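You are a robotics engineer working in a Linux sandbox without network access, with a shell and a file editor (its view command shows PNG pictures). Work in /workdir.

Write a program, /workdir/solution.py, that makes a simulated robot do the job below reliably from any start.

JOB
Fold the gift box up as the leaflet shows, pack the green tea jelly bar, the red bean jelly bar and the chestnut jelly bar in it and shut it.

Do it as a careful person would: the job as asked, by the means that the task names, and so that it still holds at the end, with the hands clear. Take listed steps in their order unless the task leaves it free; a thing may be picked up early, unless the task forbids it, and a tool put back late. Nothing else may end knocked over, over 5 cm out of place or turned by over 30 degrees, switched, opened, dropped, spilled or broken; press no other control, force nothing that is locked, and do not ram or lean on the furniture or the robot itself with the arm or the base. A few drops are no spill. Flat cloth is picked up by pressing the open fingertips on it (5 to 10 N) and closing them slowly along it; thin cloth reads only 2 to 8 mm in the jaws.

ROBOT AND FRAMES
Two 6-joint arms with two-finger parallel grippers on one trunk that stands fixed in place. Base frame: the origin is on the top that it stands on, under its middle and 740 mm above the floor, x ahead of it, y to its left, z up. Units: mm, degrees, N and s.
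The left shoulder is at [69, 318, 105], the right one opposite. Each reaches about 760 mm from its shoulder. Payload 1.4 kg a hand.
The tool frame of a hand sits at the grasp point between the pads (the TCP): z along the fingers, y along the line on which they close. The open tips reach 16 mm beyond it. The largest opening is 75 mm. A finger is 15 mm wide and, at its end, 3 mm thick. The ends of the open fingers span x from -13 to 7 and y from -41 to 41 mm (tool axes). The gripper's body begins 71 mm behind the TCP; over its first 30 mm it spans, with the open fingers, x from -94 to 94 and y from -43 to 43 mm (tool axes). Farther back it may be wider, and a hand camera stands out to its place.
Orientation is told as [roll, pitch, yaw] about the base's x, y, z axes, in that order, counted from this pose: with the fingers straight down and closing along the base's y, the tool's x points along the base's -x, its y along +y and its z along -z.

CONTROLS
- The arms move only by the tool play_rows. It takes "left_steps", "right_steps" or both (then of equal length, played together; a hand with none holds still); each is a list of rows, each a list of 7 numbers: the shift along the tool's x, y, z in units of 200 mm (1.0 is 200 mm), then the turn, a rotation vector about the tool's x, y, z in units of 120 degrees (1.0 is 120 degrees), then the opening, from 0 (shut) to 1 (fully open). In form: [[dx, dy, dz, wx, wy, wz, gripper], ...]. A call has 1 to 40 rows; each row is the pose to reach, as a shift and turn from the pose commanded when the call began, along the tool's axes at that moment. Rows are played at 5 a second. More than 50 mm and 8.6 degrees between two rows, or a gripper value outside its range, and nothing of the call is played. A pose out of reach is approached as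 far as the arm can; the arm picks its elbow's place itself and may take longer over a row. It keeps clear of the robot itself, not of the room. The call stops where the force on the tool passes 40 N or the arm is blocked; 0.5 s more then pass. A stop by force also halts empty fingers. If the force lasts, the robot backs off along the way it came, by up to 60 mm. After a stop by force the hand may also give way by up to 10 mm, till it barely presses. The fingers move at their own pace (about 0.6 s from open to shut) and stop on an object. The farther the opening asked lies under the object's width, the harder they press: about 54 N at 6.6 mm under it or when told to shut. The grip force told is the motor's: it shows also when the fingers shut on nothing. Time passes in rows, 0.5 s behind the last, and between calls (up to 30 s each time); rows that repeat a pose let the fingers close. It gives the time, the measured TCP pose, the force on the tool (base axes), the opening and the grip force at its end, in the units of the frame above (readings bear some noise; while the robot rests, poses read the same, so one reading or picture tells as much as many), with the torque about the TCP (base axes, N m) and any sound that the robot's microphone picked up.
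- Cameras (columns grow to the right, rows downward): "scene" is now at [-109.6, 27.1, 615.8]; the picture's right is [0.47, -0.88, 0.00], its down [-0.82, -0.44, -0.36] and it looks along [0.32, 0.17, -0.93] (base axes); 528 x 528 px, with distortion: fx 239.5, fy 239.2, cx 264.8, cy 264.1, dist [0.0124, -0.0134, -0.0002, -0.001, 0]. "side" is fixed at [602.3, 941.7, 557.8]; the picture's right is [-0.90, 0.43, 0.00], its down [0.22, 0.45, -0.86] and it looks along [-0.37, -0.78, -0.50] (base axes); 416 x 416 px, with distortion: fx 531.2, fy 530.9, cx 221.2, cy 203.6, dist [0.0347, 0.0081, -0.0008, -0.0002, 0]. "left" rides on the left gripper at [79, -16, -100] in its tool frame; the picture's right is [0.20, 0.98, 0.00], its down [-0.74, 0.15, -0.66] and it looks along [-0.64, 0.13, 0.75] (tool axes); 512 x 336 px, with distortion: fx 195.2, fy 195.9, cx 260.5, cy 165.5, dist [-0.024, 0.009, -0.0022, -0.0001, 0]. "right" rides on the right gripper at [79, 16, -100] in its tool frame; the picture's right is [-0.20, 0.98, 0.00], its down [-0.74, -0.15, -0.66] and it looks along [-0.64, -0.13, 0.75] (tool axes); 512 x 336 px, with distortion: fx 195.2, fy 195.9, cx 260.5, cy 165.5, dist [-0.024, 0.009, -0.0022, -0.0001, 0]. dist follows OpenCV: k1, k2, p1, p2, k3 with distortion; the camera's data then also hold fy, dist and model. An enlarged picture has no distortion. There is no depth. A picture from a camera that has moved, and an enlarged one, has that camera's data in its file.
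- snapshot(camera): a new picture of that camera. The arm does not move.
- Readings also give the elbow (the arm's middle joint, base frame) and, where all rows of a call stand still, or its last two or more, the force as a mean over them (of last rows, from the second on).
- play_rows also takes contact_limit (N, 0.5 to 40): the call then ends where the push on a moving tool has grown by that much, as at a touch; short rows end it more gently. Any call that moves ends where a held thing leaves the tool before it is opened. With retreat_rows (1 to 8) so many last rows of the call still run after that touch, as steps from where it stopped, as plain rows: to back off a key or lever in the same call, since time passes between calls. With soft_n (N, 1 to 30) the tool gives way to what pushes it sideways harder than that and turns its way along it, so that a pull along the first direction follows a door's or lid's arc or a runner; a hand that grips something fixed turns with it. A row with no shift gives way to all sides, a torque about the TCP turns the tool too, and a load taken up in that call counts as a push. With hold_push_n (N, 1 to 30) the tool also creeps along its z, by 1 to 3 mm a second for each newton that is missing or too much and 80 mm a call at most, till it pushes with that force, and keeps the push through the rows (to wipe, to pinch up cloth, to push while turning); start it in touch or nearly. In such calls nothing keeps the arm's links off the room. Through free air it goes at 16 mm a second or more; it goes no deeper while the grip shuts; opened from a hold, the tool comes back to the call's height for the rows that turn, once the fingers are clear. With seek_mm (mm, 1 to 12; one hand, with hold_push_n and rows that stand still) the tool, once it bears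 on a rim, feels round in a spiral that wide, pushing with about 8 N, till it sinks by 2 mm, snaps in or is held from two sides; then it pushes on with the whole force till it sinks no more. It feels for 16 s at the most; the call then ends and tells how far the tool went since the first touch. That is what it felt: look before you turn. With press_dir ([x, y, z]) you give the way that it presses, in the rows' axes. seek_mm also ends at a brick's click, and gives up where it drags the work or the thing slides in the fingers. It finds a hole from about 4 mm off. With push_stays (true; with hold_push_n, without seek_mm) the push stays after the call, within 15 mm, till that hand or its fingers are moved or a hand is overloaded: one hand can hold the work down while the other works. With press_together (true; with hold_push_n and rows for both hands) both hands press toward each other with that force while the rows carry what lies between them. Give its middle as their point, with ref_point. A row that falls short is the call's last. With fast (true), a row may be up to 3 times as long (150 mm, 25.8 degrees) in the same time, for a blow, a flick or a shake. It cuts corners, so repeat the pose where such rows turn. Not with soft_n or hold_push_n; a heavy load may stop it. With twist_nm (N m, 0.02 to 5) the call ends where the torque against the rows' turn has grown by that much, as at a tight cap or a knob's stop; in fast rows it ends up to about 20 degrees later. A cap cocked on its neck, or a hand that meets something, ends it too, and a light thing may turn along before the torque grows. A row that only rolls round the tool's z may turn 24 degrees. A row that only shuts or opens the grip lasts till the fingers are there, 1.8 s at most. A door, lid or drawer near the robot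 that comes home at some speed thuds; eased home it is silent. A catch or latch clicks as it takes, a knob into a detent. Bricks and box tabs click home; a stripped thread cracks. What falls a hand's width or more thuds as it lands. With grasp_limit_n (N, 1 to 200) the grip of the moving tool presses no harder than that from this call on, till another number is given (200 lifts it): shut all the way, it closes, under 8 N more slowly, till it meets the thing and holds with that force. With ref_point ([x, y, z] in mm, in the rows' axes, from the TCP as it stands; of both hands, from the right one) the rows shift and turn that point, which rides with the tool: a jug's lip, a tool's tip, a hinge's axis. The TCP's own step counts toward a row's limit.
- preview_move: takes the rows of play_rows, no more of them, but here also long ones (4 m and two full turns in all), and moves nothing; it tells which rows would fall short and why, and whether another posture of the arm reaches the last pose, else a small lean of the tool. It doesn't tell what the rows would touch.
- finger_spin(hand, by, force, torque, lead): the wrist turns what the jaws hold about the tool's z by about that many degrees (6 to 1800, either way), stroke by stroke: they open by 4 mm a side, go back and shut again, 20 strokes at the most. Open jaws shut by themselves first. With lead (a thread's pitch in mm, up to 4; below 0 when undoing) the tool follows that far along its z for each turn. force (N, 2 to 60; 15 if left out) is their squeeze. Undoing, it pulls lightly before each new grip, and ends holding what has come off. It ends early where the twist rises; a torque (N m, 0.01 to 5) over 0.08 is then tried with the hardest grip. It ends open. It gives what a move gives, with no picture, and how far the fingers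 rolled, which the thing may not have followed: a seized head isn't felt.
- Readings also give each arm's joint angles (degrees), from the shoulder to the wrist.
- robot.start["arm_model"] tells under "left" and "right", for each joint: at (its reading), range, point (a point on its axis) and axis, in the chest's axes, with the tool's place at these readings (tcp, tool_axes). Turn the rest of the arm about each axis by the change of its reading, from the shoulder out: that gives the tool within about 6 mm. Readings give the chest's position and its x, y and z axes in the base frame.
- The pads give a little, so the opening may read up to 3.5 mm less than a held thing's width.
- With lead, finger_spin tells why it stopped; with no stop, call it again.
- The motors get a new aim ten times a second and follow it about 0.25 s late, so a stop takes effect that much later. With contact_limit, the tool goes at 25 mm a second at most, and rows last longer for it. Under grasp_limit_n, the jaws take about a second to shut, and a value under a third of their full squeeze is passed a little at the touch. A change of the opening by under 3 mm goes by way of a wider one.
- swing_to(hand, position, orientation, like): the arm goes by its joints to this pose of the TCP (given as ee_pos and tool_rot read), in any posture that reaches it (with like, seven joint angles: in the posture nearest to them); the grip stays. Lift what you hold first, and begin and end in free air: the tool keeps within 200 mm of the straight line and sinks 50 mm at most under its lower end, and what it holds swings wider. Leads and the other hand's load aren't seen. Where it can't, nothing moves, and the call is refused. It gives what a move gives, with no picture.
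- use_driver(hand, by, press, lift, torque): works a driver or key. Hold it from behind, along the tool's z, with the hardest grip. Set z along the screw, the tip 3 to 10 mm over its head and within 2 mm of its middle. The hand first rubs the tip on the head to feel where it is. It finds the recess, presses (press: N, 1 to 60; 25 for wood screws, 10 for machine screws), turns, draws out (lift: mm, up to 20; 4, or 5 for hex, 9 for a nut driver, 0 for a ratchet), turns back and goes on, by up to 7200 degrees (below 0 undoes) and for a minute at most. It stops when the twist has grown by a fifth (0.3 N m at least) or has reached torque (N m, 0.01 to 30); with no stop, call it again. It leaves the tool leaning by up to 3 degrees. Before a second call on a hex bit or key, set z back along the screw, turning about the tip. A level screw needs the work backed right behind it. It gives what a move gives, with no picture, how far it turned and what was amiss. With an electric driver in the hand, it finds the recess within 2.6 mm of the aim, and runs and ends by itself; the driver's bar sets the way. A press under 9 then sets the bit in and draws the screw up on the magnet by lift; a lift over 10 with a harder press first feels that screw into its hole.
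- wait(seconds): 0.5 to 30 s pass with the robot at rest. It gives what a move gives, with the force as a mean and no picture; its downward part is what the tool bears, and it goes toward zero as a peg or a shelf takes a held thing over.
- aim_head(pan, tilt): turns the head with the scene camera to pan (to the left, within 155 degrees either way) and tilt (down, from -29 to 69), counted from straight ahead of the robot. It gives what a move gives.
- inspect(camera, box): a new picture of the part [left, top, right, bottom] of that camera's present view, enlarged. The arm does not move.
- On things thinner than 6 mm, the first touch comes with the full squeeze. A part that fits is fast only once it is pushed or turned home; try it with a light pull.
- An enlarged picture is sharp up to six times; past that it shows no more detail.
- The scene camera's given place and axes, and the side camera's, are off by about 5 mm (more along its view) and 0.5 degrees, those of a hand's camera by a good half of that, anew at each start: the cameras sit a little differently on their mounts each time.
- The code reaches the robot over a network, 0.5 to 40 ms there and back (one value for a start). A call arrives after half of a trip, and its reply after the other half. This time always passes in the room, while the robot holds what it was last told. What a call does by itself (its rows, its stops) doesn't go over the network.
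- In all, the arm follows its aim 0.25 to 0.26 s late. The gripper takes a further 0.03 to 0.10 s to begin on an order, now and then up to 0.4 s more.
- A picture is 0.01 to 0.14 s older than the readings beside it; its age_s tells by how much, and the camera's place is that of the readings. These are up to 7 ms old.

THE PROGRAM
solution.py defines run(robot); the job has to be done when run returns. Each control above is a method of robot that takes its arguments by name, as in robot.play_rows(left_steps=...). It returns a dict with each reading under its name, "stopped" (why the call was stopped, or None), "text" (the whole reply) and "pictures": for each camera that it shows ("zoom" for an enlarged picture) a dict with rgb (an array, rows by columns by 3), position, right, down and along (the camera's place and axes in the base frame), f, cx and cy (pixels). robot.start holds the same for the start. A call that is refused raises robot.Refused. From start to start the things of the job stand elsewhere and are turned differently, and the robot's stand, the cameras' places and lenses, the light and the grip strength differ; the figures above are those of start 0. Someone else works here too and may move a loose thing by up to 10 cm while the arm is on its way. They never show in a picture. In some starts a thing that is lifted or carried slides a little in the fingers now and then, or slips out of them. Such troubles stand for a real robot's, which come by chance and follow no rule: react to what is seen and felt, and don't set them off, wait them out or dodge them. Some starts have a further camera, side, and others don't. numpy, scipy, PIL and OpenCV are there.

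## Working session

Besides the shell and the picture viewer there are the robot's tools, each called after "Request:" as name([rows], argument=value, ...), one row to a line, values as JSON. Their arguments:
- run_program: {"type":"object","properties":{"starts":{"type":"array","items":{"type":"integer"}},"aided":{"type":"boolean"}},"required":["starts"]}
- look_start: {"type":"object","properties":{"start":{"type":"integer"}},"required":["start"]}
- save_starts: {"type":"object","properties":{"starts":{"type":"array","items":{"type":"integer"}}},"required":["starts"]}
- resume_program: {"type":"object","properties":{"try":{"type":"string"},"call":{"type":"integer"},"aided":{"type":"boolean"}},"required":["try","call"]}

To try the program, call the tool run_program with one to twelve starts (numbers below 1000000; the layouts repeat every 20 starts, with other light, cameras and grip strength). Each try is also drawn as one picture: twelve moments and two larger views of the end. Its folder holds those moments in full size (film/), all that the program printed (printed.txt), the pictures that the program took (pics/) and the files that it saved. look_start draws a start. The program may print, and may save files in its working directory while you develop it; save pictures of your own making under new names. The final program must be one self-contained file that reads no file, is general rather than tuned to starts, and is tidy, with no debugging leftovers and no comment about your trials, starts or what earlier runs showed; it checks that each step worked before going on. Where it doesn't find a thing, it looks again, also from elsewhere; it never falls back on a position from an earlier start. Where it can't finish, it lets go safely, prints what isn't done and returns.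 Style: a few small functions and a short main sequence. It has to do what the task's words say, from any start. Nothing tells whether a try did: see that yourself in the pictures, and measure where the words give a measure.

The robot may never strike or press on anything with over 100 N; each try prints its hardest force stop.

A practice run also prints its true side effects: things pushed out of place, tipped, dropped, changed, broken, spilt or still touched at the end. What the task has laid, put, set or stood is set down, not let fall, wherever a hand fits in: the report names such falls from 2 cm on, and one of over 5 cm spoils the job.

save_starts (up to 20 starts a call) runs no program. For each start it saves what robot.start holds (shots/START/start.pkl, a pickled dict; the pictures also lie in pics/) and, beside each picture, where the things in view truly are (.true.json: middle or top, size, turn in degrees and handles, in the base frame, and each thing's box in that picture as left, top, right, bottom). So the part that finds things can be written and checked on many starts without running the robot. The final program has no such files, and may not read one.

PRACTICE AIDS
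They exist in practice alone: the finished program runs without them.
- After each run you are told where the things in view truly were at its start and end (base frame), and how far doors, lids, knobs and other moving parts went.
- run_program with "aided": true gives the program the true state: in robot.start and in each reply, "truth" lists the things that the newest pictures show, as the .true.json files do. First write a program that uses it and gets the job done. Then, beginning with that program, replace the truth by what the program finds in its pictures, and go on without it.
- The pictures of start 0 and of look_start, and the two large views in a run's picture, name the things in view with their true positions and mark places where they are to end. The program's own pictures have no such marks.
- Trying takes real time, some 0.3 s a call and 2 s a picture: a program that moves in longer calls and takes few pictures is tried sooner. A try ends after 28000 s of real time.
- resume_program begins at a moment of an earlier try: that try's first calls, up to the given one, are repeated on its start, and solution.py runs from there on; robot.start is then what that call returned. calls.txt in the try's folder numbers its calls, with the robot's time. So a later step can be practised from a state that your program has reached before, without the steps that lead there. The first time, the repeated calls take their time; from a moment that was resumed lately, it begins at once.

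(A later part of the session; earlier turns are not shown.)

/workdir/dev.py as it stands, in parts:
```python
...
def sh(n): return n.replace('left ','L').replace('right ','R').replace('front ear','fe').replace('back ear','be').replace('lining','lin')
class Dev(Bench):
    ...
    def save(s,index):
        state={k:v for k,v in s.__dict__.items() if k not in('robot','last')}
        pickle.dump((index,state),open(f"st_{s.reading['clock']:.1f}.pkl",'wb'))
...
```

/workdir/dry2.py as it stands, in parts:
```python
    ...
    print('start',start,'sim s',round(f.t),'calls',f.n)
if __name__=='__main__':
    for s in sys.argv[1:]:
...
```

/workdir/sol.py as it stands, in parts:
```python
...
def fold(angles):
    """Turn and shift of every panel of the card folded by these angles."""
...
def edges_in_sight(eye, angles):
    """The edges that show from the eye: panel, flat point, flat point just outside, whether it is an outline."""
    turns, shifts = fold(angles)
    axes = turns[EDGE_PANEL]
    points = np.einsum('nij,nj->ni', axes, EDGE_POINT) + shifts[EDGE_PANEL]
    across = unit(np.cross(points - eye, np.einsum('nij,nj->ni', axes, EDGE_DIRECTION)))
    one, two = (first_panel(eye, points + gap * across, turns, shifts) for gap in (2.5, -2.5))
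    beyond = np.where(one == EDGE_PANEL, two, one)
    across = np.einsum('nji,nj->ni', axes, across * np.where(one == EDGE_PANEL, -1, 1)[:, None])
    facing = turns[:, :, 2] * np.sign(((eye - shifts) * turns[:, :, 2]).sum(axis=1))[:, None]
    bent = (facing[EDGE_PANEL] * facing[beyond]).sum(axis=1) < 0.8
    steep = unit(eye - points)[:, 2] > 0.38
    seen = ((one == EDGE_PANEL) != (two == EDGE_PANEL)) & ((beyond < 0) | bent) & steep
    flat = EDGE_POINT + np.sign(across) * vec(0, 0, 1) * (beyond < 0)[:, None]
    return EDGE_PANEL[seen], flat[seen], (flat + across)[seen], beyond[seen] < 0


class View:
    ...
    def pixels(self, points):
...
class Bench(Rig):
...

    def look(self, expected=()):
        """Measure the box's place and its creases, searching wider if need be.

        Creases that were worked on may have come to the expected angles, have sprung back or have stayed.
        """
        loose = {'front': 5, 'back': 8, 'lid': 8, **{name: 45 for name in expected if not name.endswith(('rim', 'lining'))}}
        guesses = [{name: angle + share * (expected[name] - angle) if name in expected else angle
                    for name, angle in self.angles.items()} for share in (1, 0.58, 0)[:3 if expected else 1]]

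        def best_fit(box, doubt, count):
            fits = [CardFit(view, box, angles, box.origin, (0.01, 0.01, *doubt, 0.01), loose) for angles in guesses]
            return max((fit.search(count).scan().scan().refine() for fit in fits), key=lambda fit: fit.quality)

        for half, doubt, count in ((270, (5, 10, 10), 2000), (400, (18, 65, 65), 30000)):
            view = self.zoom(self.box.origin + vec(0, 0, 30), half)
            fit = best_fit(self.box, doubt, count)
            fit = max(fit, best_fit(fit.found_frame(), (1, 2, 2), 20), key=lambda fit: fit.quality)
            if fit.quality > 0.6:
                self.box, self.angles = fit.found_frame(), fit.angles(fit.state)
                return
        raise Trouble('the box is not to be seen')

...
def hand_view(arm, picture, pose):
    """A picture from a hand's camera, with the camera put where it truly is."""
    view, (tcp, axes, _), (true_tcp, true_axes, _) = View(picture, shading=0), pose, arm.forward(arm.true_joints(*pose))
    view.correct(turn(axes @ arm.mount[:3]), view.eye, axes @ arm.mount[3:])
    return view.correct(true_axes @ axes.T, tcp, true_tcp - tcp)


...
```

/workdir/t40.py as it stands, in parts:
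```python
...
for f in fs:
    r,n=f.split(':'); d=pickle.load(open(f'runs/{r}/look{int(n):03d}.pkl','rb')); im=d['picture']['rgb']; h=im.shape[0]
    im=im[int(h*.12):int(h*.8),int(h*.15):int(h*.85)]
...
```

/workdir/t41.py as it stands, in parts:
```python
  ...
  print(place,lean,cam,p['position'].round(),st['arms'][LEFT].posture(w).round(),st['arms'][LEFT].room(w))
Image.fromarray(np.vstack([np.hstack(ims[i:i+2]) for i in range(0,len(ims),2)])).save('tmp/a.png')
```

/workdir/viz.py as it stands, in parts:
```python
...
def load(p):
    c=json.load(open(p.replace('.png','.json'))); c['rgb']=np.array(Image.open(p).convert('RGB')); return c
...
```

Request:
run_program(starts=[48,50,43,45,47,59], aided=true)

```text
start 48: the program ran to its end; ended at 822 s after 416 calls; force stops 0; side effects: none; picture: runs/074_start48/film.png
truly, at the start (base frame, mm): gift box middle [195.0, 65.0, 1.0], turned 78.0 degrees; green tea jelly bar middle [222.0, 370.0, 13.0], turned 13.0 degrees; gift box inside top [191.0, 66.0, 2.0], turned 78.0 degrees; red bean jelly bar middle [210.0, 441.0, 13.0], turned 6.0 degrees; chestnut jelly bar middle [198.0, 512.0, 13.0], turned 12.0 degrees; gift box right front ear middle [299.0, 163.0, 1.0], turned to -0.0 degrees (shut 90.0, open 0.0); gift box right inner wall middle [233.0, 239.0, 1.0], turned to 0.0 degrees (shut 90.0, open 0.0); gift box right wall top middle [227.0, 212.0, 1.0], turned to 0.0 degrees (shut 90.0, open 0.0); gift box right outer wall middle [221.0, 184.0, 1.0], turned to 0.0 degrees (shut 90.0, open 0.0); sweets tray middle [210.0, 441.0, 6.0], turned 10.0 degrees; gift box left front ear middle [249.0, -67.0, 1.0], turned to -0.0 degrees (shut 90.0, open 0.0); gift box right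 back ear middle [142.0, 197.0, 1.0], turned to 0.0 degrees (shut 90.0, open 0.0); gift box front wall middle [275.0, 48.0, 1.0], turned to 0.0 degrees (shut 90.0, open 0.0); gift box left inner wall middle [157.0, -109.0, 1.0], turned to 0.0 degrees (shut 90.0, open 0.0); gift box left wall top middle [163.0, -82.0, 1.0], turned to 0.0 degrees (shut 90.0, open 0.0); gift box left outer wall middle [169.0, -54.0, 1.0], turned to -0.0 degrees (shut 90.0, open 0.0)
truly, at the end (base frame, mm): gift box middle [158.0, -90.0, 1.0], turned -28.0 degrees; green tea jelly bar middle [225.0, -111.0, 11.0], turned 70.0 degrees; gift box inside top [160.0, -86.0, 2.0], turned -28.0 degrees; red bean jelly bar middle [197.0, -97.0, 11.0], turned 71.0 degrees; chestnut jelly bar middle [164.0, -80.0, 11.0], turned 81.0 degrees; gift box right wall top middle [241.0, -134.0, 53.0], turned to 89.0 degrees (shut 90.0, open 0.0); gift box right front ear middle [226.0, -162.0, 26.0], turned to 89.5 degrees (shut 90.0, open 0.0); gift box right lid wing middle [246.0, -109.0, 101.0], turned to 93.3 degrees (shut 90.0, open 0.0); gift box right outer wall middle [243.0, -135.0, 27.0], turned to 89.4 degrees (shut 90.0, open 0.0); gift box right inner wall middle [238.0, -133.0, 28.0], turned to 90.2 degrees (shut 90.0, open 0.0); gift box right back ear middle [257.0, -104.0, 27.0], turned to 89.4 degrees (shut 90.0, open 0.0); gift box tuck flap middle [160.0, -86.0, 161.0], turned to 62.1 degrees (shut 90.0, open 0.0); gift box front wall middle [132.0, -139.0, 27.0], turned to 89.2 degrees (shut 90.0, open 0.0); gift box lid middle [179.0, -51.0, 105.0], turned to 22.8 degrees (shut 90.0, open 0.0); sweets tray middle [210.0, 441.0, 6.0], turned 10.0 degrees; gift box back wall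 middle [186.0, -38.0, 27.0], turned to 85.1 degrees (shut 90.0, open 0.0)
truly, parts that move: gift box right front ear turns from 90 (shut) to 0 (open) degrees: -0 at the start, -13.6 to 151 on the way, 89.5 at the end; gift box right inner wall turns from 90 (shut) to 0 (open) degrees: 0 at the start, 0 to 99.1 on the way, 90.2 at the end; gift box right wall top turns from 90 (shut) to 0 (open) degrees: 0 at the start, 0 to 100.9 on the way, 89 at the end; gift box right outer wall turns from 90 (shut) to 0 (open) degrees: 0 at the start, 0 to 90.5 on the way, 89.4 at the end; gift box left front ear turns from 90 (shut) to 0 (open) degrees: -0 at the start, -13.6 to 151.9 on the way, 89.5 at the end; gift box right back ear turns from 90 (shut) to 0 (open) degrees: 0 at the start, -22.5 to 145.8 on the way, 89.4 at the end; gift box front wall turns from 90 (shut) to 0 (open) degrees: 0 at the start, 0 to 144.3 on the way, 89.2 at the end; gift box left inner wall turns from 90 (shut) to 0 (open) degrees: 0 at the start, 0 to 104.2 on the way, 90.4 at the end
#96 look (249,-0,-1) err(0,0,0)
 #103 look (249,-0,-1) err(0,0,0)
== 3 fold_back_wall (call 103, 163 s) #119 look (248,-1,-1) err(0,1,0) front=87 back=89 lid=3
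== 4 fold_ears (call 119, 201 s) #141 look (278,1,-0) err(0,1,1) front=86 back=75 lid=1 Lfe=84 Lbe=88/89
== 5 fold_ears (call 141, 248 s) #162 look (278,0,-1) err(0,1,0) front=87 back=75 lid=2 Rfe=88 Rbe=88/87
== 6 fold_side_wall (call 162, 298 s)  !#175 stopped in row 2 (right hand): the held thing left the tool; the commanded pose is now the
 !#179 heard: click, click #191 look (280,0,-1) err(0,2,0) front=90 back=88 lid=2 Rside=83/90 Rrim=90/90 Rlin=90/91
== 7 fold_side_wall (call 191, 353 s)  !#201 stopped in row 2 (left hand): the held thing left the tool; the commanded pose is now the 
 !#205 heard: click, click #217 look (282,-1,0) err(1,1,0) front=89 back=88 lid=1 Lside=91/90 Lrim=90/90 Llin=90/91
== 8 pack (call 217, 397 s) #219 none #221 none #223 none #225 (220,370)err(-6,3,-1) #227 (219,367)err(-8,1,-1) #237 (280,194)err(-7,0,0) #248 (291,-52)err(1,-1,1) #250 look (281,-2,0) err(0,1,0) front=89 back=88 lid=2
== 9 pack (call 250, 462 s) #252 (207,440)err(-7,3,0) #254 (205,439)err(-9,2,0) #266 (287,-12)err(-1,-1,0) #268 look (281,-2,0) err(1,1,0) front=89 back=88 lid=2
== 10 pack (call 268, 494 s) #270 none #272 none #274 none #276 none #279 (194,511)err(-9,3,3) #281 (193,510)err(-9,2,0) #293 (285,27)err(-2,-1,1) #295 look (281,-2,0) err(0,1,0) front=89 back=88 lid=2
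== 11 fold_wing (call 295, 547 s) #313 look (276,-1,-0) err(0,1,0) front=91 back=87 lid=1 Rwing=97/94
== 12 fold_wing (call 313, 574 s) #330 look (278,-2,-1) err(0,1,0) front=90 back=83 lid=6 Lwing=94/94
== 13 fold_tuck (call 330, 606 s) #349 look (267,-39,0) err(0,2,0) front=92 back=83 lid=-13 tuck=70
== 14 shut_lid (call 349, 641 s)  !#362 stopped in row 5 (left hand): the held thing left the tool; the commanded pose is now the 
 #371 lookFAILED (267,-41,0) err(19,-171,-55) front=92/90 back=83/88 lid=-13/-7
Trying to shut the lid: the lid stands at -7 degrees
 #394 lookFAILED (266,-40,0) err(15,-142,-18) front=90/90 back=88/85 lid=-7/-21
Trying to shut the lid: the lid stands at -21 degrees
 #416 lookFAILED (266,-40,0) err(103,54,-62) front=90/89 back=85/85 lid=-21/23
Trying to shut the lid: the lid stands at 23 degrees
TROUBLE it has failed three times ['see_to:1237']
 #416 at l[360.  44.  98.] F[ 0.  1. -1.] r[-72. 188.  97.] F[ 1.  1. -1.] box(163,-94,62|0) back=85 front=89 lid=23 Rlin=90 Rrim=89 Rside=89 Rwing=93 tuck=62

start 50: the program ran to its end; ended at 686 s after 371 calls; force stops 0; side effects: none; picture: runs/074_start50/film.png
truly, at the start (base frame, mm): gift box middle [208.0, 73.0, 1.0], turned 68.0 degrees; green tea jelly bar middle [220.0, 541.0, 13.0], turned -174.0 degrees; gift box inside top [205.0, 75.0, 2.0], turned 68.0 degrees; red bean jelly bar middle [224.0, 469.0, 13.0], turned 179.0 degrees; chestnut jelly bar middle [228.0, 397.0, 13.0], turned -175.0 degrees; sweets tray middle [224.0, 469.0, 6.0], turned -177.0 degrees; gift box left front ear middle [239.0, -66.0, 1.0], turned to -0.0 degrees (shut 90.0, open 0.0); gift box left inner wall middle [142.0, -92.0, 1.0], turned to 0.0 degrees (shut 90.0,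 open 0.0); gift box left wall top middle [152.0, -66.0, 1.0], turned to 0.0 degrees (shut 90.0, open 0.0); gift box left outer wall middle [163.0, -40.0, 1.0], turned to -0.0 degrees (shut 90.0, open 0.0); gift box front wall middle [284.0, 42.0, 1.0], turned to 0.0 degrees (shut 90.0, open 0.0); gift box right inner wall middle [275.0, 238.0, 1.0], turned to 0.0 degrees (shut 90.0, open 0.0); gift box right lid wing middle [95.0, 234.0, 1.0], turned to 0.0 degrees (shut 90.0, open 0.0); gift box right back ear middle [178.0, 213.0, 1.0], turned to 0.0 degrees (shut 90.0, open 0.0); gift box right wall top middle [265.0, 212.0, 1.0], turned to 0.0 degrees (shut 90.0, open 0.0); gift box left back ear middle [90.0, -6.0, 1.0], turned to 0.0 degrees (shut 90.0, open 0.0)
truly, at the end (base frame, mm): gift box middle [275.0, 0.0, 1.0], turned -88.0 degrees; green tea jelly bar middle [279.0, -46.0, 11.0], turned -179.0 degrees; gift box inside top [279.0, 0.0, 2.0], turned -88.0 degrees; red bean jelly bar middle [280.0, -4.0, 11.0], turned 179.0 degrees; chestnut jelly bar middle [283.0, 38.0, 11.0], turned 180.0 degrees; gift box left lid wing middle [340.0, 110.0, 109.0], turned to 0.1 degrees (shut 90.0, open 0.0); gift box right lid wing middle [348.0, -104.0, 109.0], turned to -1.4 degrees (shut 90.0, open 0.0); gift box left wall top middle [272.0, 94.0, 53.0], turned to 88.1 degrees (shut 90.0, open 0.0); gift box right wall top middle [279.0, -94.0, 53.0], turned to 89.1 degrees (shut 90.0, open 0.0); gift box left back ear middle [306.0, 95.0, 28.0], turned to 89.4 degrees (shut 90.0, open 0.0); gift box left outer wall middle [272.0, 96.0, 27.0], turned to 89.5 degrees (shut 90.0, open 0.0); gift box left inner wall middle [272.0, 91.0, 28.0], turned to 91.6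 degrees (shut 90.0, open 0.0); gift box right outer wall middle [279.0, -96.0, 27.0], turned to 89.4 degrees (shut 90.0, open 0.0); gift box right back ear middle [313.0, -92.0, 28.0], turned to 89.4 degrees (shut 90.0, open 0.0); gift box right inner wall middle [279.0, -91.0, 28.0], turned to 90.2 degrees (shut 90.0, open 0.0); gift box left front ear middle [240.0, 93.0, 26.0], turned to 89.5 degrees (shut 90.0, open 0.0)
truly, parts that move: gift box left front ear turns from 90 (shut) to 0 (open) degrees: -0 at the start, -11.9 to 149.4 on the way, 89.5 at the end; gift box left inner wall turns from 90 (shut) to 0 (open) degrees: 0 at the start, 0 to 100.6 on the way, 91.6 at the end; gift box left wall top turns from 90 (shut) to 0 (open) degrees: 0 at the start, -0.8 to 99.1 on the way, 88.1 at the end; gift box left outer wall turns from 90 (shut) to 0 (open) degrees: -0 at the start, -0.7 to 90.5 on the way, 89.5 at the end; gift box front wall turns from 90 (shut) to 0 (open) degrees: 0 at the start, 0 to 143.4 on the way, 88.8 at the end; gift box right inner wall turns from 90 (shut) to 0 (open) degrees: 0 at the start, 0 to 108.2 on the way, 90.2 at the end; gift box right lid wing turns from 90 (shut) to 0 (open) degrees: 0 at the start, -8 to 6.4 on the way, -1.4 at the end; gift box right back ear turns from 90 (shut) to 0 (open) degrees: 0 at the start, -24.2 to 146.6 on the way, 89.4 at the end
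0 prepare (call 2, 1 s) cal [-1.1  2.2  0. ] 7 cal [2.9 0.6 3. ] 8 gauge [0.7 2.5] edge 343.0 #44 look (209,76,158) err(0,0,0)
 #51 look (209,76,158) err(0,0,0)
== 1 fold_front_wall (call 51, 66 s) #59 look (278,47,155) err(0,0,0)
 #66 look (286,47,154) err(-1,0,-1)
 #83 look (284,47,153) err(-1,0,-1) front=87
== 2 turn_round (call 83, 124 s) #92 look (242,7,-68) err(0,1,0)
 #98 look (243,3,-0) err(0,0,0)
 #105 look (243,3,-1) err(0,0,-1)
== 3 fold_back_wall (call 105, 163 s) #121 look (243,2,-1) err(0,1,0) front=86 back=89 lid=3
== 4 fold_ears (call 121, 202 s) #143 look (271,1,0) err(0,0,0) front=86 back=75 lid=1 Lfe=80 Lbe=89/90
== 5 fold_ears (call 143, 249 s) #164 look (273,1,0) err(0,0,-1) front=86 back=76 lid=1 Rfe=54 Rbe=88/87
Trying to fold the right ears: the right front ear stands at 54 degrees
 #185 look (274,3,2) err(0,0,0) front=86 back=73 lid=1 Rfe=90 Rbe=90/87
== 6 fold_side_wall (call 185, 348 s) !#201 heard: click, click #213 look (276,3,2) err(0,0,0) front=89 back=88 lid=2 Rside=90/90 Rrim=90/90 Rlin=90/91
== 7 fold_side_wall (call 213, 399 s)  !#223 stopped in row 2 (left hand): the held thing left the tool; the commanded pose is now the 
 !#227 heard: click, click #239 look (276,3,2) err(-1,0,0) front=90 back=88 lid=1 Lside=90/90 Lrim=90/88 Llin=90/92
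== 8 pack (call 239, 442 s) #241 none #243 none #245 none #247 none #250 (216,546)err(-5,2,-3) #252 (217,545)err(-4,2,0) #264 (284,-44)err(1,-1,1) #266 look (276,3,2) err(0,0,0) front=90 back=88 lid=1
== 9 pack (call 266, 502 s) #268 (221,472)err(-4,1,1) #270 (221,472)err(-4,1,1) #282 (281,-2)err(-2,-2,-1) #284 look (276,3,2) err(0,0,0) front=90 back=88 lid=2
== 10 pack (call 284, 534 s) #286 none #288 none #290 none #292 (224,401)err(-5,1,1) #294 (225,400)err(-3,0,1) #304 (274,202)err(-5,-1,0) #315 (284,39)err(-1,-1,-2) #317 look (276,1,2) err(0,0,0) front=90 back=88 lid=2
== 11 fold_wing (call 317, 594 s) #335 look (274,4,3) err(-1,1,0) front=90 back=85 lid=-0 Rwing=-1/-1
Trying to fold the right wing: the right wing stands at -1 degrees
 #353 look (275,4,3) err(0,0,0) front=89 back=84 lid=-0 Rwing=-1/-1
Trying to fold the right wing: the right wing stands at -1 degrees
 #371 look (276,3,2) err(0,1,0) front=89 back=84 lid=-1 Rwing=-2/-1
Trying to fold the right wing: the right wing stands at -1 degrees
TROUBLE it has failed three times ['see_to:1237']
 #371 at l[ 29. 242.  96.] F[-1.  0.  0.] r[ 10. 248.  96.] F[0. 1. 0.] box(276,3,2|0) Llin=92 Lrim=88 Lside=90 Rlin=90 Rrim=89 Rside=89

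start 43: the program ran to its end; ended at 693 s after 371 calls; force stops 0; side effects: none; picture: runs/074_start43/film.png
truly, at the start (base frame, mm): gift box middle [183.0, 92.0, 1.0], turned 86.0 degrees; green tea jelly bar middle [146.0, 431.0, 13.0], turned 15.0 degrees; gift box inside top [179.0, 92.0, 2.0], turned 86.0 degrees; red bean jelly bar middle [130.0, 501.0, 13.0], turned 8.0 degrees; chestnut jelly bar middle [115.0, 571.0, 13.0], turned 14.0 degrees; gift box right front ear middle [271.0, 204.0, 1.0], turned to -0.0 degrees (shut 90.0, open 0.0); gift box right inner wall middle [194.0, 270.0, 1.0], turned to 0.0 degrees (shut 90.0, open 0.0); gift box right wall top middle [192.0, 242.0, 1.0], turned to 0.0 degrees (shut 90.0, open 0.0); gift box right outer wall middle [191.0, 213.0, 1.0], turned to 0.0 degrees (shut 90.0, open 0.0); gift box front wall middle [264.0, 87.0, 1.0], turned to 0.0 degrees (shut 90.0, open 0.0); gift box right back ear middle [110.0, 214.0, 1.0], turned to 0.0 degrees (shut 90.0, open 0.0); gift box left front ear middle [256.0, -31.0, 1.0], turned to -0.0 degrees (shut 90.0, open 0.0); gift box left inner wall middle [172.0, -86.0, 1.0], turned to 0.0 degrees (shut 90.0, open 0.0); gift box left wall top middle [173.0, -58.0, 1.0], turned to 0.0 degrees (shut 90.0, open 0.0); sweets tray middle [130.0, 501.0, 6.0], turned 12.0 degrees; gift box left outer wall middle [175.0, -30.0, 1.0], turned to -0.0 degrees (shut 90.0, open 0.0)
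truly, at the end (base frame, mm): gift box middle [274.0, -6.0, 1.0], turned -92.0 degrees; green tea jelly bar middle [281.0, -48.0, 11.0], turned -1.0 degrees; gift box inside top [278.0, -7.0, 2.0], turned -92.0 degrees; red bean jelly bar middle [279.0, -3.0, 11.0], turned -2.0 degrees; chestnut jelly bar middle [282.0, 43.0, 11.0], turned -2.0 degrees; gift box left lid wing middle [346.0, 98.0, 109.0], turned to -1.5 degrees (shut 90.0, open 0.0); gift box right lid wing middle [321.0, -94.0, 112.0], turned to 94.0 degrees (shut 90.0, open 0.0); gift box right wall top middle [271.0, -100.0, 53.0], turned to 88.2 degrees (shut 90.0, open 0.0); gift box left wall top middle [277.0, 87.0, 53.0], turned to 89.0 degrees (shut 90.0, open 0.0); gift box right back ear middle [305.0, -101.0, 28.0], turned to 89.4 degrees (shut 90.0, open 0.0); gift box right outer wall middle [271.0, -102.0, 27.0], turned to 89.4 degrees (shut 90.0, open 0.0); gift box left outer wall middle [277.0, 90.0, 27.0], turned to 89.4 degrees (shut 90.0, open 0.0); gift box right inner wall middle [271.0, -97.0, 28.0], turned to 91.0 degrees (shut 90.0, open 0.0); gift box left back ear middle [311.0, 86.0, 28.0], turned to 89.4 degrees (shut 90.0, open 0.0); gift box left inner wall middle [276.0, 84.0, 28.0], turned to 90.2 degrees (shut 90.0, open 0.0); gift box right front ear middle [239.0, -99.0, 26.0], turned to 89.5 degrees (shut 90.0, open 0.0)
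truly, parts that move: gift box right front ear turns from 90 (shut) to 0 (open) degrees: -0 at the start, -10.4 to 148.8 on the way, 89.5 at the end; gift box right inner wall turns from 90 (shut) to 0 (open) degrees: 0 at the start, 0 to 105 on the way, 91 at the end; gift box right wall top turns from 90 (shut) to 0 (open) degrees: 0 at the start, 0 to 103.5 on the way, 88.2 at the end; gift box right outer wall turns from 90 (shut) to 0 (open) degrees: 0 at the start, 0 to 90.5 on the way, 89.4 at the end; gift box front wall turns from 90 (shut) to 0 (open) degrees: 0 at the start, 0 to 142.7 on the way, 88.8 at the end; gift box right back ear turns from 90 (shut) to 0 (open) degrees: 0 at the start, -24.1 to 144.8 on the way, 89.4 at the end; gift box left front ear turns from 90 (shut) to 0 (open) degrees: -0 at the start, -10.4 to 151.7 on the way, 89.5 at the end; gift box left inner wall turns from 90 (shut) to 0 (open) degrees: 0 at the start, 0 to 106 on the way, 90.2 at the end
== 0 prepare (call 2, 2 s) cal [0.1 0.6 3. ] 7 cal [-1.7 -0.9 -3.7] 7 gauge [-8.2  4.5] edge 334.0 #44 look (175,96,176) err(0,0,0)
 #51 look (175,96,176) err(0,0,0)
== 1 fold_front_wall (call 51, 65 s) #58 look (254,50,171) err(0,0,0)
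 #74 look (252,50,170) err(0,0,0) front=88/85
== 2 turn_round (call 74, 114 s) #83 look (232,6,-69) err(-1,1,-1)
 #89 look (232,4,-1) err(-1,1,0)
 #96 look (232,4,-1) err(-1,1,0)
== 3 fold_back_wall (call 96, 153 s) #112 look (231,3,-2) err(-1,1,-1) front=85 back=89 lid=4
== 4 fold_ears (call 112, 191 s) #134 look (260,2,-1) err(0,0,-1) front=85 back=74 lid=2 Lfe=82 Lbe=88/89
== 5 fold_ears (call 134, 238 s) #155 look (258,2,0) err(-1,1,-1) front=86 back=75 lid=2 Rfe=52 Rbe=85/86
Trying to fold the right ears: the right front ear stands at 52 degrees
 #176 look (257,3,1) err(-1,0,0) front=85 back=73 lid=2 Rfe=83 Rbe=87/86
== 6 fold_side_wall (call 176, 338 s) !#196 heard: click, click #208 look (256,3,0) err(0,1,-1) front=90 back=88 lid=2 Rside=83/90 Rrim=90/89 Rlin=90/92
== 7 fold_side_wall (call 208, 398 s) !#222 heard: click, click #234 look (263,2,0) err(-1,0,-1) front=89 back=88 lid=2 Lside=90/90 Lrim=90/90 Llin=90/91
== 8 pack (call 234, 441 s) #236 none #238 none #240 none #242 (138,435)err(0,-1,3) #244 (138,434)err(0,-2,0) #256 (272,-42)err(0,-1,-1) #258 look (263,1,0) err(-1,0,-1) front=89 back=88 lid=2
== 9 pack (call 258, 492 s) #260 (123,504)err(1,-1,1) #262 (124,505)err(2,0,1) #274 (267,3)err(-2,-2,-1) #276 look (263,1,0) err(-1,0,-1) front=88 back=88 lid=2
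== 10 pack (call 276, 524 s) #278 none #280 none #282 none #284 (109,576)err(2,0,4) #286 none #298 (268,49)err(-2,0,2) #300 look (263,1,0) err(-1,0,-1) front=89 back=88 lid=2
== 11 fold_wing (call 300, 570 s) #317 look (263,2,1) err(-1,0,-1) front=89 back=87 lid=-0 Rwing=95/94
== 12 fold_wing (call 317, 596 s) #335 look (264,-1,-3) err(-1,0,-1) front=93 back=85 lid=-2 Lwing=-2/-1
Trying to fold the left wing: the left wing stands at -1 degrees
 #353 look (265,-2,-3) err(-1,0,-1) front=93 back=86 lid=-2 Lwing=-2/-1
Trying to fold the left wing: the left wing stands at -1 degrees
 #371 look (265,-2,-2) err(-1,0,0) front=92 back=85 lid=-2 Lwing=-2/-2
Trying to fold the left wing: the left wing stands at -2 degrees
TROUBLE it has failed three times ['see_to:1237']
 #371 at l[ 20. 246.  98.] F[-1. -0.  0.] r[ 37. 242.  98.] F[-0. -0.  0.] box(266,-2,-2|0) Llin=90 Lrim=89 Lside=89 Rlin=91 Rrim=88 Rside=89 Rwing=94

start 45: the program ran to its end; ended at 678 s after 362 calls; force stops 0; side effects: none; picture: runs/074_start45/film.png
truly, at the start (base frame, mm): gift box middle [185.0, 85.0, 1.0], turned 86.0 degrees; green tea jelly bar middle [242.0, 516.0, 13.0], turned 176.0 degrees; gift box inside top [181.0, 86.0, 2.0], turned 86.0 degrees; red bean jelly bar middle [233.0, 445.0, 13.0], turned 169.0 degrees; chestnut jelly bar middle [224.0, 374.0, 13.0], turned 175.0 degrees; sweets tray middle [233.0, 445.0, 6.0], turned 173.0 degrees; gift box left front ear middle [257.0, -38.0, 1.0], turned to -0.0 degrees (shut 90.0, open 0.0); gift box left inner wall middle [173.0, -92.0, 1.0], turned to 0.0 degrees (shut 90.0, open 0.0); gift box left wall top middle [175.0, -64.0, 1.0], turned to 0.0 degrees (shut 90.0, open 0.0); gift box left outer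 wall middle [177.0, -36.0, 1.0], turned to -0.0 degrees (shut 90.0, open 0.0); gift box right inner wall middle [197.0, 263.0, 1.0], turned to 0.0 degrees (shut 90.0, open 0.0); gift box front wall middle [267.0, 80.0, 1.0], turned to 0.0 degrees (shut 90.0, open 0.0); gift box left back ear middle [97.0, -27.0, 1.0], turned to 0.0 degrees (shut 90.0, open 0.0); gift box right wall top middle [195.0, 235.0, 1.0], turned to 0.0 degrees (shut 90.0, open 0.0)
truly, at the end (base frame, mm): gift box middle [261.0, -43.0, 1.0], turned -89.0 degrees; green tea jelly bar middle [264.0, -90.0, 11.0], turned 180.0 degrees; gift box inside top [265.0, -43.0, 2.0], turned -89.0 degrees; red bean jelly bar middle [266.0, -52.0, 11.0], turned -178.0 degrees; chestnut jelly bar middle [270.0, -7.0, 11.0], turned -180.0 degrees; gift box right wall top middle [262.0, -137.0, 53.0], turned to 88.4 degrees (shut 90.0, open 0.0); gift box right back ear middle [295.0, -137.0, 27.0], turned to 89.5 degrees (shut 90.0, open 0.0); gift box right outer wall middle [262.0, -139.0, 27.0], turned to 89.5 degrees (shut 90.0, open 0.0); gift box right inner wall middle [262.0, -134.0, 28.0], turned to 90.8 degrees (shut 90.0, open 0.0); gift box right lid wing middle [265.0, -130.0, 32.0], turned to 93.8 degrees (shut 90.0, open 0.0); gift box right front ear middle [230.0, -137.0, 26.0], turned to 89.5 degrees (shut 90.0, open 0.0); gift box left wall top middle [259.0, 50.0, 53.0], turned to 88.1 degrees (shut 90.0, open 0.0); gift box left back ear middle [293.0, 51.0, 27.0], turned to 89.5 degrees (shut 90.0, open 0.0); gift box left outer wall middle [259.0, 53.0, 27.0], turned to 89.5 degrees (shut 90.0, open 0.0); gift box left inner wall middle [260.0, 48.0, 28.0], turned to 91.1 degrees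 (shut 90.0, open 0.0); gift box left lid wing middle [263.0, 43.0, 32.0], turned to 93.5 degrees (shut 90.0, open 0.0)
truly, parts that move: gift box left front ear turns from 90 (shut) to 0 (open) degrees: -0 at the start, -14 to 149 on the way, 89.5 at the end; gift box left inner wall turns from 90 (shut) to 0 (open) degrees: 0 at the start, 0 to 96.7 on the way, 91.1 at the end; gift box left wall top turns from 90 (shut) to 0 (open) degrees: 0 at the start, -0.8 to 100.7 on the way, 88.1 at the end; gift box left outer wall turns from 90 (shut) to 0 (open) degrees: -0 at the start, -0.7 to 90.5 on the way, 89.5 at the end; gift box right inner wall turns from 90 (shut) to 0 (open) degrees: 0 at the start, 0 to 103.9 on the way, 90.8 at the end; gift box front wall turns from 90 (shut) to 0 (open) degrees: 0 at the start, 0 to 144.5 on the way, 89.3 at the end; gift box left back ear turns from 90 (shut) to 0 (open) degrees: 0 at the start, -26.7 to 151.7 on the way, 89.5 at the end; gift box right wall top turns from 90 (shut) to 0 (open) degrees: 0 at the start, 0 to 101 on the way, 88.4 at the end
== 0 prepare (call 2, 1 s) cal [-3.5  0.5 -0.3] 6 cal [-0.3  2.4  1.6] 7 gauge [-0.1  3.9] edge 343.0 #44 look (185,89,176) err(0,0,0)
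 #51 look (185,89,176) err(0,0,0)
== 1 fold_front_wall (call 51, 67 s) #58 look (263,50,172) err(0,0,0)
 #74 look (262,50,171) err(0,0,0) front=89/86
== 2 turn_round (call 74, 116 s) #83 look (241,6,-68) err(0,0,0)
 #89 look (243,2,-1) err(0,0,0)
 #96 look (243,2,-1) err(0,1,0)
== 3 fold_back_wall (call 96, 154 s) #112 look (242,2,-1) err(0,0,0) front=86 back=90 lid=3
== 4 fold_ears (call 112, 192 s) #134 look (269,1,0) err(0,0,0) front=86 back=76 lid=2 Lfe=80 Lbe=89/90
== 5 fold_ears (call 134, 239 s) #155 look (270,2,0) err(0,1,0) front=87 back=76 lid=2 Rfe=89 Rbe=87/86
== 6 fold_side_wall (call 155, 288 s)  !#168 stopped in row 2 (right hand): the held thing left the tool; the commanded pose is now the
 !#172 heard: click, click #184 look (271,2,-0) err(0,0,0) front=89 back=89 lid=2 Rside=83/90 Rrim=90/89 Rlin=90/91
== 7 fold_side_wall (call 184, 343 s)  !#194 stopped in row 2 (left hand): the held thing left the tool; the commanded pose is now the 
 !#198 heard: click, click #210 look (270,1,1) err(0,1,0) front=89 back=88 lid=2 Lside=90/90 Lrim=90/89 Llin=90/92
== 8 pack (call 210, 387 s) #212 none #214 none #216 none #218 none #221 (236,522)err(-6,2,-2) #223 (238,522)err(-4,2,1) #235 (276,-46)err(2,0,0) #237 look (271,1,1) err(0,0,0) front=89 back=88 lid=2
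== 9 pack (call 237, 446 s) #239 (228,449)err(-5,0,-1) #241 (228,449)err(-5,0,-1) #253 (275,-4)err(0,1,0) #255 look (271,1,1) err(0,0,0) front=88 back=88 lid=2
== 10 pack (call 255, 478 s) #257 none #259 none #261 none #263 (219,378)err(-5,0,-1) #265 (220,378)err(-4,0,-1) #275 (267,200)err(-5,0,0) #286 (279,38)err(-1,1,3) #288 look (271,1,1) err(0,0,0) front=88 back=89 lid=2
== 11 fold_wing (call 288, 536 s) #305 look (271,1,1) err(0,0,0) front=88 back=88 lid=1 Rwing=95/94
== 12 fold_wing (call 305, 561 s) #322 look (271,-0,1) err(0,0,0) front=89 back=89 lid=-5 Lwing=95/94
== 13 fold_tuck (call 322, 592 s) #342 look (261,-39,1) err(0,0,0) front=89 back=86 lid=-19 tuck=73
== 14 shut_lid (call 342, 628 s) #362 look (261,-39,1) err(0,0,0) front=94 back=86 lid=97
== end (call 362, 678 s) clicks 4

start 47: the program ran to its end; ended at 787 s after 413 calls; force stops 0; side effects: none; picture: runs/074_start47/film.png
truly, at the start (base frame, mm): gift box middle [207.0, 104.0, 1.0], turned 105.0 degrees; green tea jelly bar middle [115.0, 468.0, 13.0], turned -93.0 degrees; gift box inside top [203.0, 103.0, 2.0], turned 105.0 degrees; red bean jelly bar middle [187.0, 460.0, 13.0], turned -100.0 degrees; chestnut jelly bar middle [259.0, 452.0, 13.0], turned -94.0 degrees; sweets tray middle [187.0, 460.0, 6.0], turned -96.0 degrees; gift box left inner wall middle [253.0, -68.0, 1.0], turned to 0.0 degrees (shut 90.0, open 0.0); gift box left wall top middle [246.0, -41.0, 1.0], turned to 0.0 degrees (shut 90.0, open 0.0); gift box left front ear middle [316.0, 11.0, 1.0], turned to -0.0 degrees (shut 90.0, open 0.0); gift box left outer wall middle [239.0, -14.0, 1.0], turned to -0.0 degrees (shut 90.0, open 0.0); gift box right inner wall middle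 [161.0, 276.0, 1.0], turned to 0.0 degrees (shut 90.0, open 0.0); gift box left back ear middle [160.0, -31.0, 1.0], turned to 0.0 degrees (shut 90.0, open 0.0); gift box right wall top middle [168.0, 249.0, 1.0], turned to 0.0 degrees (shut 90.0, open 0.0); gift box right front ear middle [254.0, 239.0, 1.0], turned to -0.0 degrees (shut 90.0, open 0.0); gift box right outer wall middle [176.0, 222.0, 1.0], turned to 0.0 degrees (shut 90.0, open 0.0); gift box left lid wing middle [76.0, -42.0, 1.0], turned to 0.0 degrees (shut 90.0, open 0.0)
truly, at the end (base frame, mm): gift box middle [250.0, -44.0, 1.0], turned -88.0 degrees; green tea jelly bar middle [261.0, -84.0, 11.0], turned -179.0 degrees; gift box inside top [254.0, -43.0, 2.0], turned -88.0 degrees; red bean jelly bar middle [257.0, -46.0, 11.0], turned -179.0 degrees; chestnut jelly bar middle [255.0, -2.0, 11.0], turned -177.0 degrees; gift box right wall top middle [254.0, -137.0, 53.0], turned to 88.0 degrees (shut 90.0, open 0.0); gift box right back ear middle [286.0, -136.0, 27.0], turned to 89.5 degrees (shut 90.0, open 0.0); gift box right outer wall middle [254.0, -140.0, 27.0], turned to 89.5 degrees (shut 90.0, open 0.0); gift box right inner wall middle [254.0, -134.0, 28.0], turned to 91.2 degrees (shut 90.0, open 0.0); gift box right lid wing middle [255.0, -130.0, 34.0], turned to 94.1 degrees (shut 90.0, open 0.0); gift box right front ear middle [222.0, -138.0, 25.0], turned to 89.5 degrees (shut 90.0, open 0.0); gift box left wall top middle [246.0, 50.0, 53.0], turned to 88.9 degrees (shut 90.0, open 0.0); gift box left back ear middle [279.0, 51.0, 27.0], turned to 89.5 degrees (shut 90.0, open 0.0); gift box left outer wall middle [246.0, 52.0, 27.0], turned to 89.5 degrees (shut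 90.0, open 0.0); gift box left inner wall middle [246.0, 47.0, 28.0], turned to 90.3 degrees (shut 90.0, open 0.0); gift box left lid wing middle [248.0, 43.0, 34.0], turned to 93.6 degrees (shut 90.0, open 0.0)
truly, parts that move: gift box left inner wall turns from 90 (shut) to 0 (open) degrees: 0 at the start, 0 to 100.5 on the way, 90.3 at the end; gift box left wall top turns from 90 (shut) to 0 (open) degrees: 0 at the start, -0.8 to 99.3 on the way, 88.9 at the end; gift box left front ear turns from 90 (shut) to 0 (open) degrees: -0 at the start, -12.9 to 151 on the way, 89.5 at the end; gift box left outer wall turns from 90 (shut) to 0 (open) degrees: -0 at the start, -0.7 to 90.5 on the way, 89.5 at the end; gift box right inner wall turns from 90 (shut) to 0 (open) degrees: 0 at the start, -0.1 to 104.2 on the way, 91.2 at the end; gift box left back ear turns from 90 (shut) to 0 (open) degrees: 0 at the start, -19.6 to 150.6 on the way, 89.5 at the end; gift box right wall top turns from 90 (shut) to 0 (open) degrees: 0 at the start, -0.1 to 100.2 on the way, 88 at the end; gift box right front ear turns from 90 (shut) to 0 (open) degrees: -0 at the start, -12.9 to 153.5 on the way, 89.5 at the end
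5 -0.1] 8 cal [-0.5 -0.7  0.9] 8 gauge [5.3 5.8] edge 347.0 #44 look (212,110,-165) err(0,0,0)
 #51 look (212,110,-165) err(0,0,0)
== 1 fold_front_wall (call 51, 66 s) #58 look (274,68,-166) err(0,0,-1)
 #74 look (272,67,-165) err(-1,0,0) front=88/86
== 2 turn_round (call 74, 116 s) #82 look (242,8,-68) err(-1,0,0)
 #88 look (246,-0,-1) err(-1,1,-1)
 #95 look (246,-0,-1) err(-1,1,-1)
== 3 fold_back_wall (call 95, 151 s) #111 look (245,-0,-1) err(-1,1,0) front=87 back=88 lid=3
== 4 fold_ears (call 111, 190 s) #133 look (274,3,-0) err(-1,1,0) front=87 back=74 lid=1 Lfe=82 Lbe=89/90
== 5 fold_ears (call 133, 236 s) #154 look (276,3,-0) err(-1,1,0) front=87 back=75 lid=1 Rfe=68 Rbe=88/87
Trying to fold the right ears: the right front ear stands at 68 degrees
 #175 look (277,4,-0) err(-1,1,0) front=86 back=72 lid=0 Rfe=68 Rbe=88/87
Trying to fold the right ears: the right front ear stands at 68 degrees
 #196 look (280,4,0) err(-1,0,-1) front=86 back=72 lid=1 Rfe=90 Rbe=90/87
== 6 fold_side_wall (call 196, 384 s) !#216 heard: click, click #228 look (283,5,1) err(-1,1,0) front=90 back=87 lid=2 Rside=90/90 Rrim=90/89 Rlin=90/92
== 7 fold_side_wall (call 228, 442 s)  !#239 stopped in row 2 (left hand): the held thing left the tool; the commanded pose is now the 
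 !#243 heard: click, click #255 look (279,2,-0) err(-1,1,0) front=90 back=87 lid=1 Lside=90/90 Lrim=90/89 Llin=90/91
== 8 pack (call 255, 486 s) #257 none #259 none #261 (116,475)err(-5,1,0) #263 (114,474)err(-6,0,0) #273 (280,199)err(-5,-2,-1) #284 (292,-46)err(1,-3,0) #286 look (279,1,-0) err(-1,0,0) front=90 back=87 lid=2
== 9 pack (call 286, 546 s) #288 (187,468)err(-5,3,-2) #290 (187,469)err(-5,4,-2) #302 (288,-8)err(0,-3,1) #304 look (279,-4,1) err(-1,0,0) front=90 back=87 lid=2
== 10 pack (call 304, 580 s) #306 (258,460)err(-6,2,1) #308 (260,460)err(-4,3,-2) #320 (284,25)err(-1,-2,0) #322 look (279,-14,3) err(-1,0,0) front=90 back=87 lid=2
== 11 fold_wing (call 322, 613 s) #340 look (268,-2,-2) err(-1,0,-1) front=90 back=91 lid=8 Rwing=12/11
Trying to fold the right wing: the right wing stands at 11 degrees
 #357 look (268,-2,-1) err(-1,0,0) front=90 back=92 lid=0 Rwing=95/94
== 12 fold_wing (call 357, 671 s) #374 look (268,-2,-1) err(-2,0,0) front=91 back=85 lid=6 Lwing=94/94
== 13 fold_tuck (call 374, 702 s) #393 look (264,-38,-0) err(-2,1,0) front=91 back=85 lid=-17 tuck=73
== 14 shut_lid (call 393, 738 s) #413 look (254,-37,2) err(-2,1,0) front=95 back=87 lid=94
== end (call 413, 787 s) clicks 4

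start 59: the program ran to its end; ended at 100 s after 71 calls; force stops 0; side effects: none; picture: runs/074_start59/film.png
truly, at the start (base frame, mm): gift box middle [151.0, -131.0, 1.0], turned 104.0 degrees; green tea jelly bar middle [192.0, 168.0, 13.0], turned 97.0 degrees; gift box inside top [147.0, -132.0, 2.0], turned 104.0 degrees; red bean jelly bar middle [120.0, 162.0, 13.0], turned 90.0 degrees; chestnut jelly bar middle [49.0, 157.0, 13.0], turned 96.0 degrees; gift box left front ear middle [257.0, -227.0, 1.0], turned to -0.0 degrees (shut 90.0, open 0.0); gift box left inner wall middle [194.0, -304.0, 1.0], turned to 0.0 degrees (shut 90.0, open 0.0); gift box left wall top middle [187.0, -277.0, 1.0], turned to 0.0 degrees (shut 90.0, open 0.0); gift box left outer wall middle [180.0, -250.0, 1.0], turned to -0.0 degrees (shut 90.0, open 0.0); gift box front wall middle [230.0, -112.0, 1.0], turned to 0.0 degrees (shut 90.0, open 0.0); gift box left back ear middle [101.0, -265.0, 1.0], turned to 0.0 degrees (shut 90.0, open 0.0); sweets tray middle [120.0, 162.0, 6.0], turned 94.0 degrees; gift box right front ear middle [201.0, 2.0, 1.0], turned to -0.0 degrees (shut 90.0, open 0.0); gift box back wall middle [71.0, -151.0, 1.0], turned to -0.0 degrees (shut 90.0, open 0.0); gift box left lid wing middle [16.0, -275.0, 1.0], turned to 0.0 degrees (shut 90.0, open 0.0); gift box right inner wall middle [108.0, 41.0, 1.0], turned to 0.0 degrees (shut 90.0, open 0.0)
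truly, at the end (base frame, mm): gift box middle [146.0, -137.0, 1.0], turned 103.0 degrees; green tea jelly bar middle [192.0, 168.0, 13.0], turned 97.0 degrees; gift box inside top [142.0, -138.0, 2.0], turned 103.0 degrees; red bean jelly bar middle [120.0, 162.0, 13.0], turned 90.0 degrees; chestnut jelly bar middle [49.0, 157.0, 13.0], turned 96.0 degrees; gift box left outer wall middle [173.0, -256.0, 1.0], turned to 0.0 degrees (shut 90.0, open 0.0); gift box left wall top middle [180.0, -284.0, 1.0], turned to 0.0 degrees (shut 90.0, open 0.0); gift box left back ear middle [94.0, -270.0, 1.0], turned to 0.0 degrees (shut 90.0, open 0.0); gift box left inner wall middle [186.0, -311.0, 1.0], turned to -0.0 degrees (shut 90.0, open 0.0); gift box left front ear middle [251.0, -234.0, 1.0], turned to 0.0 degrees (shut 90.0, open 0.0); gift box back wall middle [66.0, -156.0, 1.0], turned to 0.0 degrees (shut 90.0, open 0.0); gift box left lid wing middle [9.0, -279.0, 1.0], turned to 0.1 degrees (shut 90.0, open 0.0); gift box front wall middle [225.0, -119.0, 1.0], turned to 0.2 degrees (shut 90.0, open 0.0); gift box lid middle [-13.0, -174.0, 1.0], turned to -0.0 degrees (shut 90.0, open 0.0); sweets tray middle [120.0, 162.0, 6.0], turned 94.0 degrees; gift box right outer wall middle [118.0, -19.0, 1.0], turned to 0.1 degrees (shut 90.0, open 0.0)
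truly, parts that move: gift box left front ear turns from 90 (shut) to 0 (open) degrees: -0 at the start, -0 to -0 on the way, 0 at the end; gift box left inner wall turns from 90 (shut) to 0 (open) degrees: 0 at the start, 0 to 0 on the way, -0 at the end; gift box left wall top turns from 90 (shut) to 0 (open) degrees: 0 at the start, 0 to 0 on the way, 0 at the end; gift box left outer wall turns from 90 (shut) to 0 (open) degrees: -0 at the start, -0 to 0.2 on the way, 0 at the end; gift box front wall turns from 90 (shut) to 0 (open) degrees: 0 at the start, 0 to 0.2 on the way, 0.2 at the end; gift box left back ear turns from 90 (shut) to 0 (open) degrees: 0 at the start, 0 to 0 on the way, 0 at the end; gift box right front ear turns from 90 (shut) to 0 (open) degrees: -0 at the start, -0 to -0 on the way, 0 at the end; gift box back wall turns from 90 (shut) to 0 (open) degrees: -0 at the start, -0 to -0 on the way, 0 at the end
== 0 prepare (call 2, 1 s) cal [-1.2  0.4 -0.3] 8 cal [ 0.3 -0.8  0.8] 7 gauge [-10.7  -4. ] edge 283.0 #44 look (140,-135,-166) err(0,0,0)
 #51 look (140,-135,-166) err(0,0,0)
== 1 fold_front_wall (call 51, 63 s) !#53 right hand out of reach, approached as far as the arm can: row 4 (row 4: the arm would meet the robot's body; short by 7.0 mm and 2.0 degrees) #64 look (135,-141,-167) err(0,0,0) front=0/0
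Trying to fold the front wall: a pose was out of reach; the front stands at 0 degrees
 !#65 right hand out of reach, approached as far as the arm can: row 15 (row 15: the arm would meet the robot's body; short by 12.0 mm and 7.0 degrees) !#69 right hand out of reach, approached as far as the arm can: row 6 (row 6: joint 2, 4 at its end (1 is at the shoulder); short by 4.0 mm and 3.0 degrees) !#70 right hand out of reach, approached as far as the arm can: row 1 (row 1: joint 2, 4 at its end (1 is at the shoulder); short by 3.0 mm and 7.0 degrees) !#71 right hand out of reach, approached as far as the arm can: row 4 (row 4: joint 4 at its end (1 is at the shoulder); short by 7.0 mm and 6.0 degrees)TROUBLE a pose was out of reach ['see_to:1230', 'aside:572', 'move:280']
 #71 at l[-246. -351.  122.] F[ 0. -0. -0.] r[  20. -114.  106.] F[-0.  0. -1.] box(135,-141,-167|0)
```

```bash
cd /workdir; cat > t42.py <<'E'
"""overlay of truth/fit on hand views: python3 t42.py run:call ..."""
import sys,pickle,numpy as np,cv2
from PIL import Image
from sol import *
import dev
def draw(v,box,ang,k=1):
    im=cv2.resize(v.rgb,None,fx=k,fy=k,interpolation=cv2.INTER_CUBIC if k>1 else cv2.INTER_AREA)
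    eye=(v.eye-box.origin)@box.axes; pn,fl,_,ol=edges_in_sight(eye,ang); T,S=fold(ang)
    P=(np.einsum('nij,nj->ni',T[pn],fl)+S[pn])@box.axes.T+box.origin
    for u,o in zip((v.pixels(P)+.5)*k-.5,ol): cv2.circle(im,tuple(np.int32(u*8)),8,(255,0,255) if o else (0,255,255),-1,cv2.LINE_AA,3)
    return im
if __name__=='__main__':
    rows=[]
    for f in sys.argv[1:]:
        r,n=f.split(':'); d=pickle.load(open(f'runs/{r}/look{int(n):03d}.pkl','rb')); ang={**d['prior'][1],**d['expected'],**{k:a for k,a in d['angles'].items() if k in d['fresh']}}
        ims=[]
        for h in HANDS:
            arm,p,z,pose=d['hands'][h]; v=hand_view(arm,z,pose); ims.append(draw(v,d['box'],ang,500/z['rgb'].shape[0]))
        rows.append(np.hstack(ims)); print(f,z['rgb'].shape,{dev.sh(k):round(a) for k,a in d['angles'].items() if k in d['fresh']})
    Image.fromarray(np.vstack(rows)).save('tmp/a.png')
E
python3 t42.py 074_start48:162 074_start48:349
```

```text
074_start48:162 (333, 512, 3) {'Rlin': 0, 'Rrim': 0, 'Rside': 0, 'Lfe': 90, 'Rbe': 87, 'Llin': 0, 'Lrim': 0, 'Lside': 0, 'Rwing': 0, 'Lbe': 89, 'Lwing': 0}
074_start48:349 (333, 512, 3) {'Rfe': 90, 'Rlin': 90, 'Rrim': 89, 'Rside': 90, 'Rbe': 89, 'Llin': 91, 'Lrim': 89, 'Lside': 90, 'Rwing': 94, 'Lbe': 89, 'Lwing': 94}
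```

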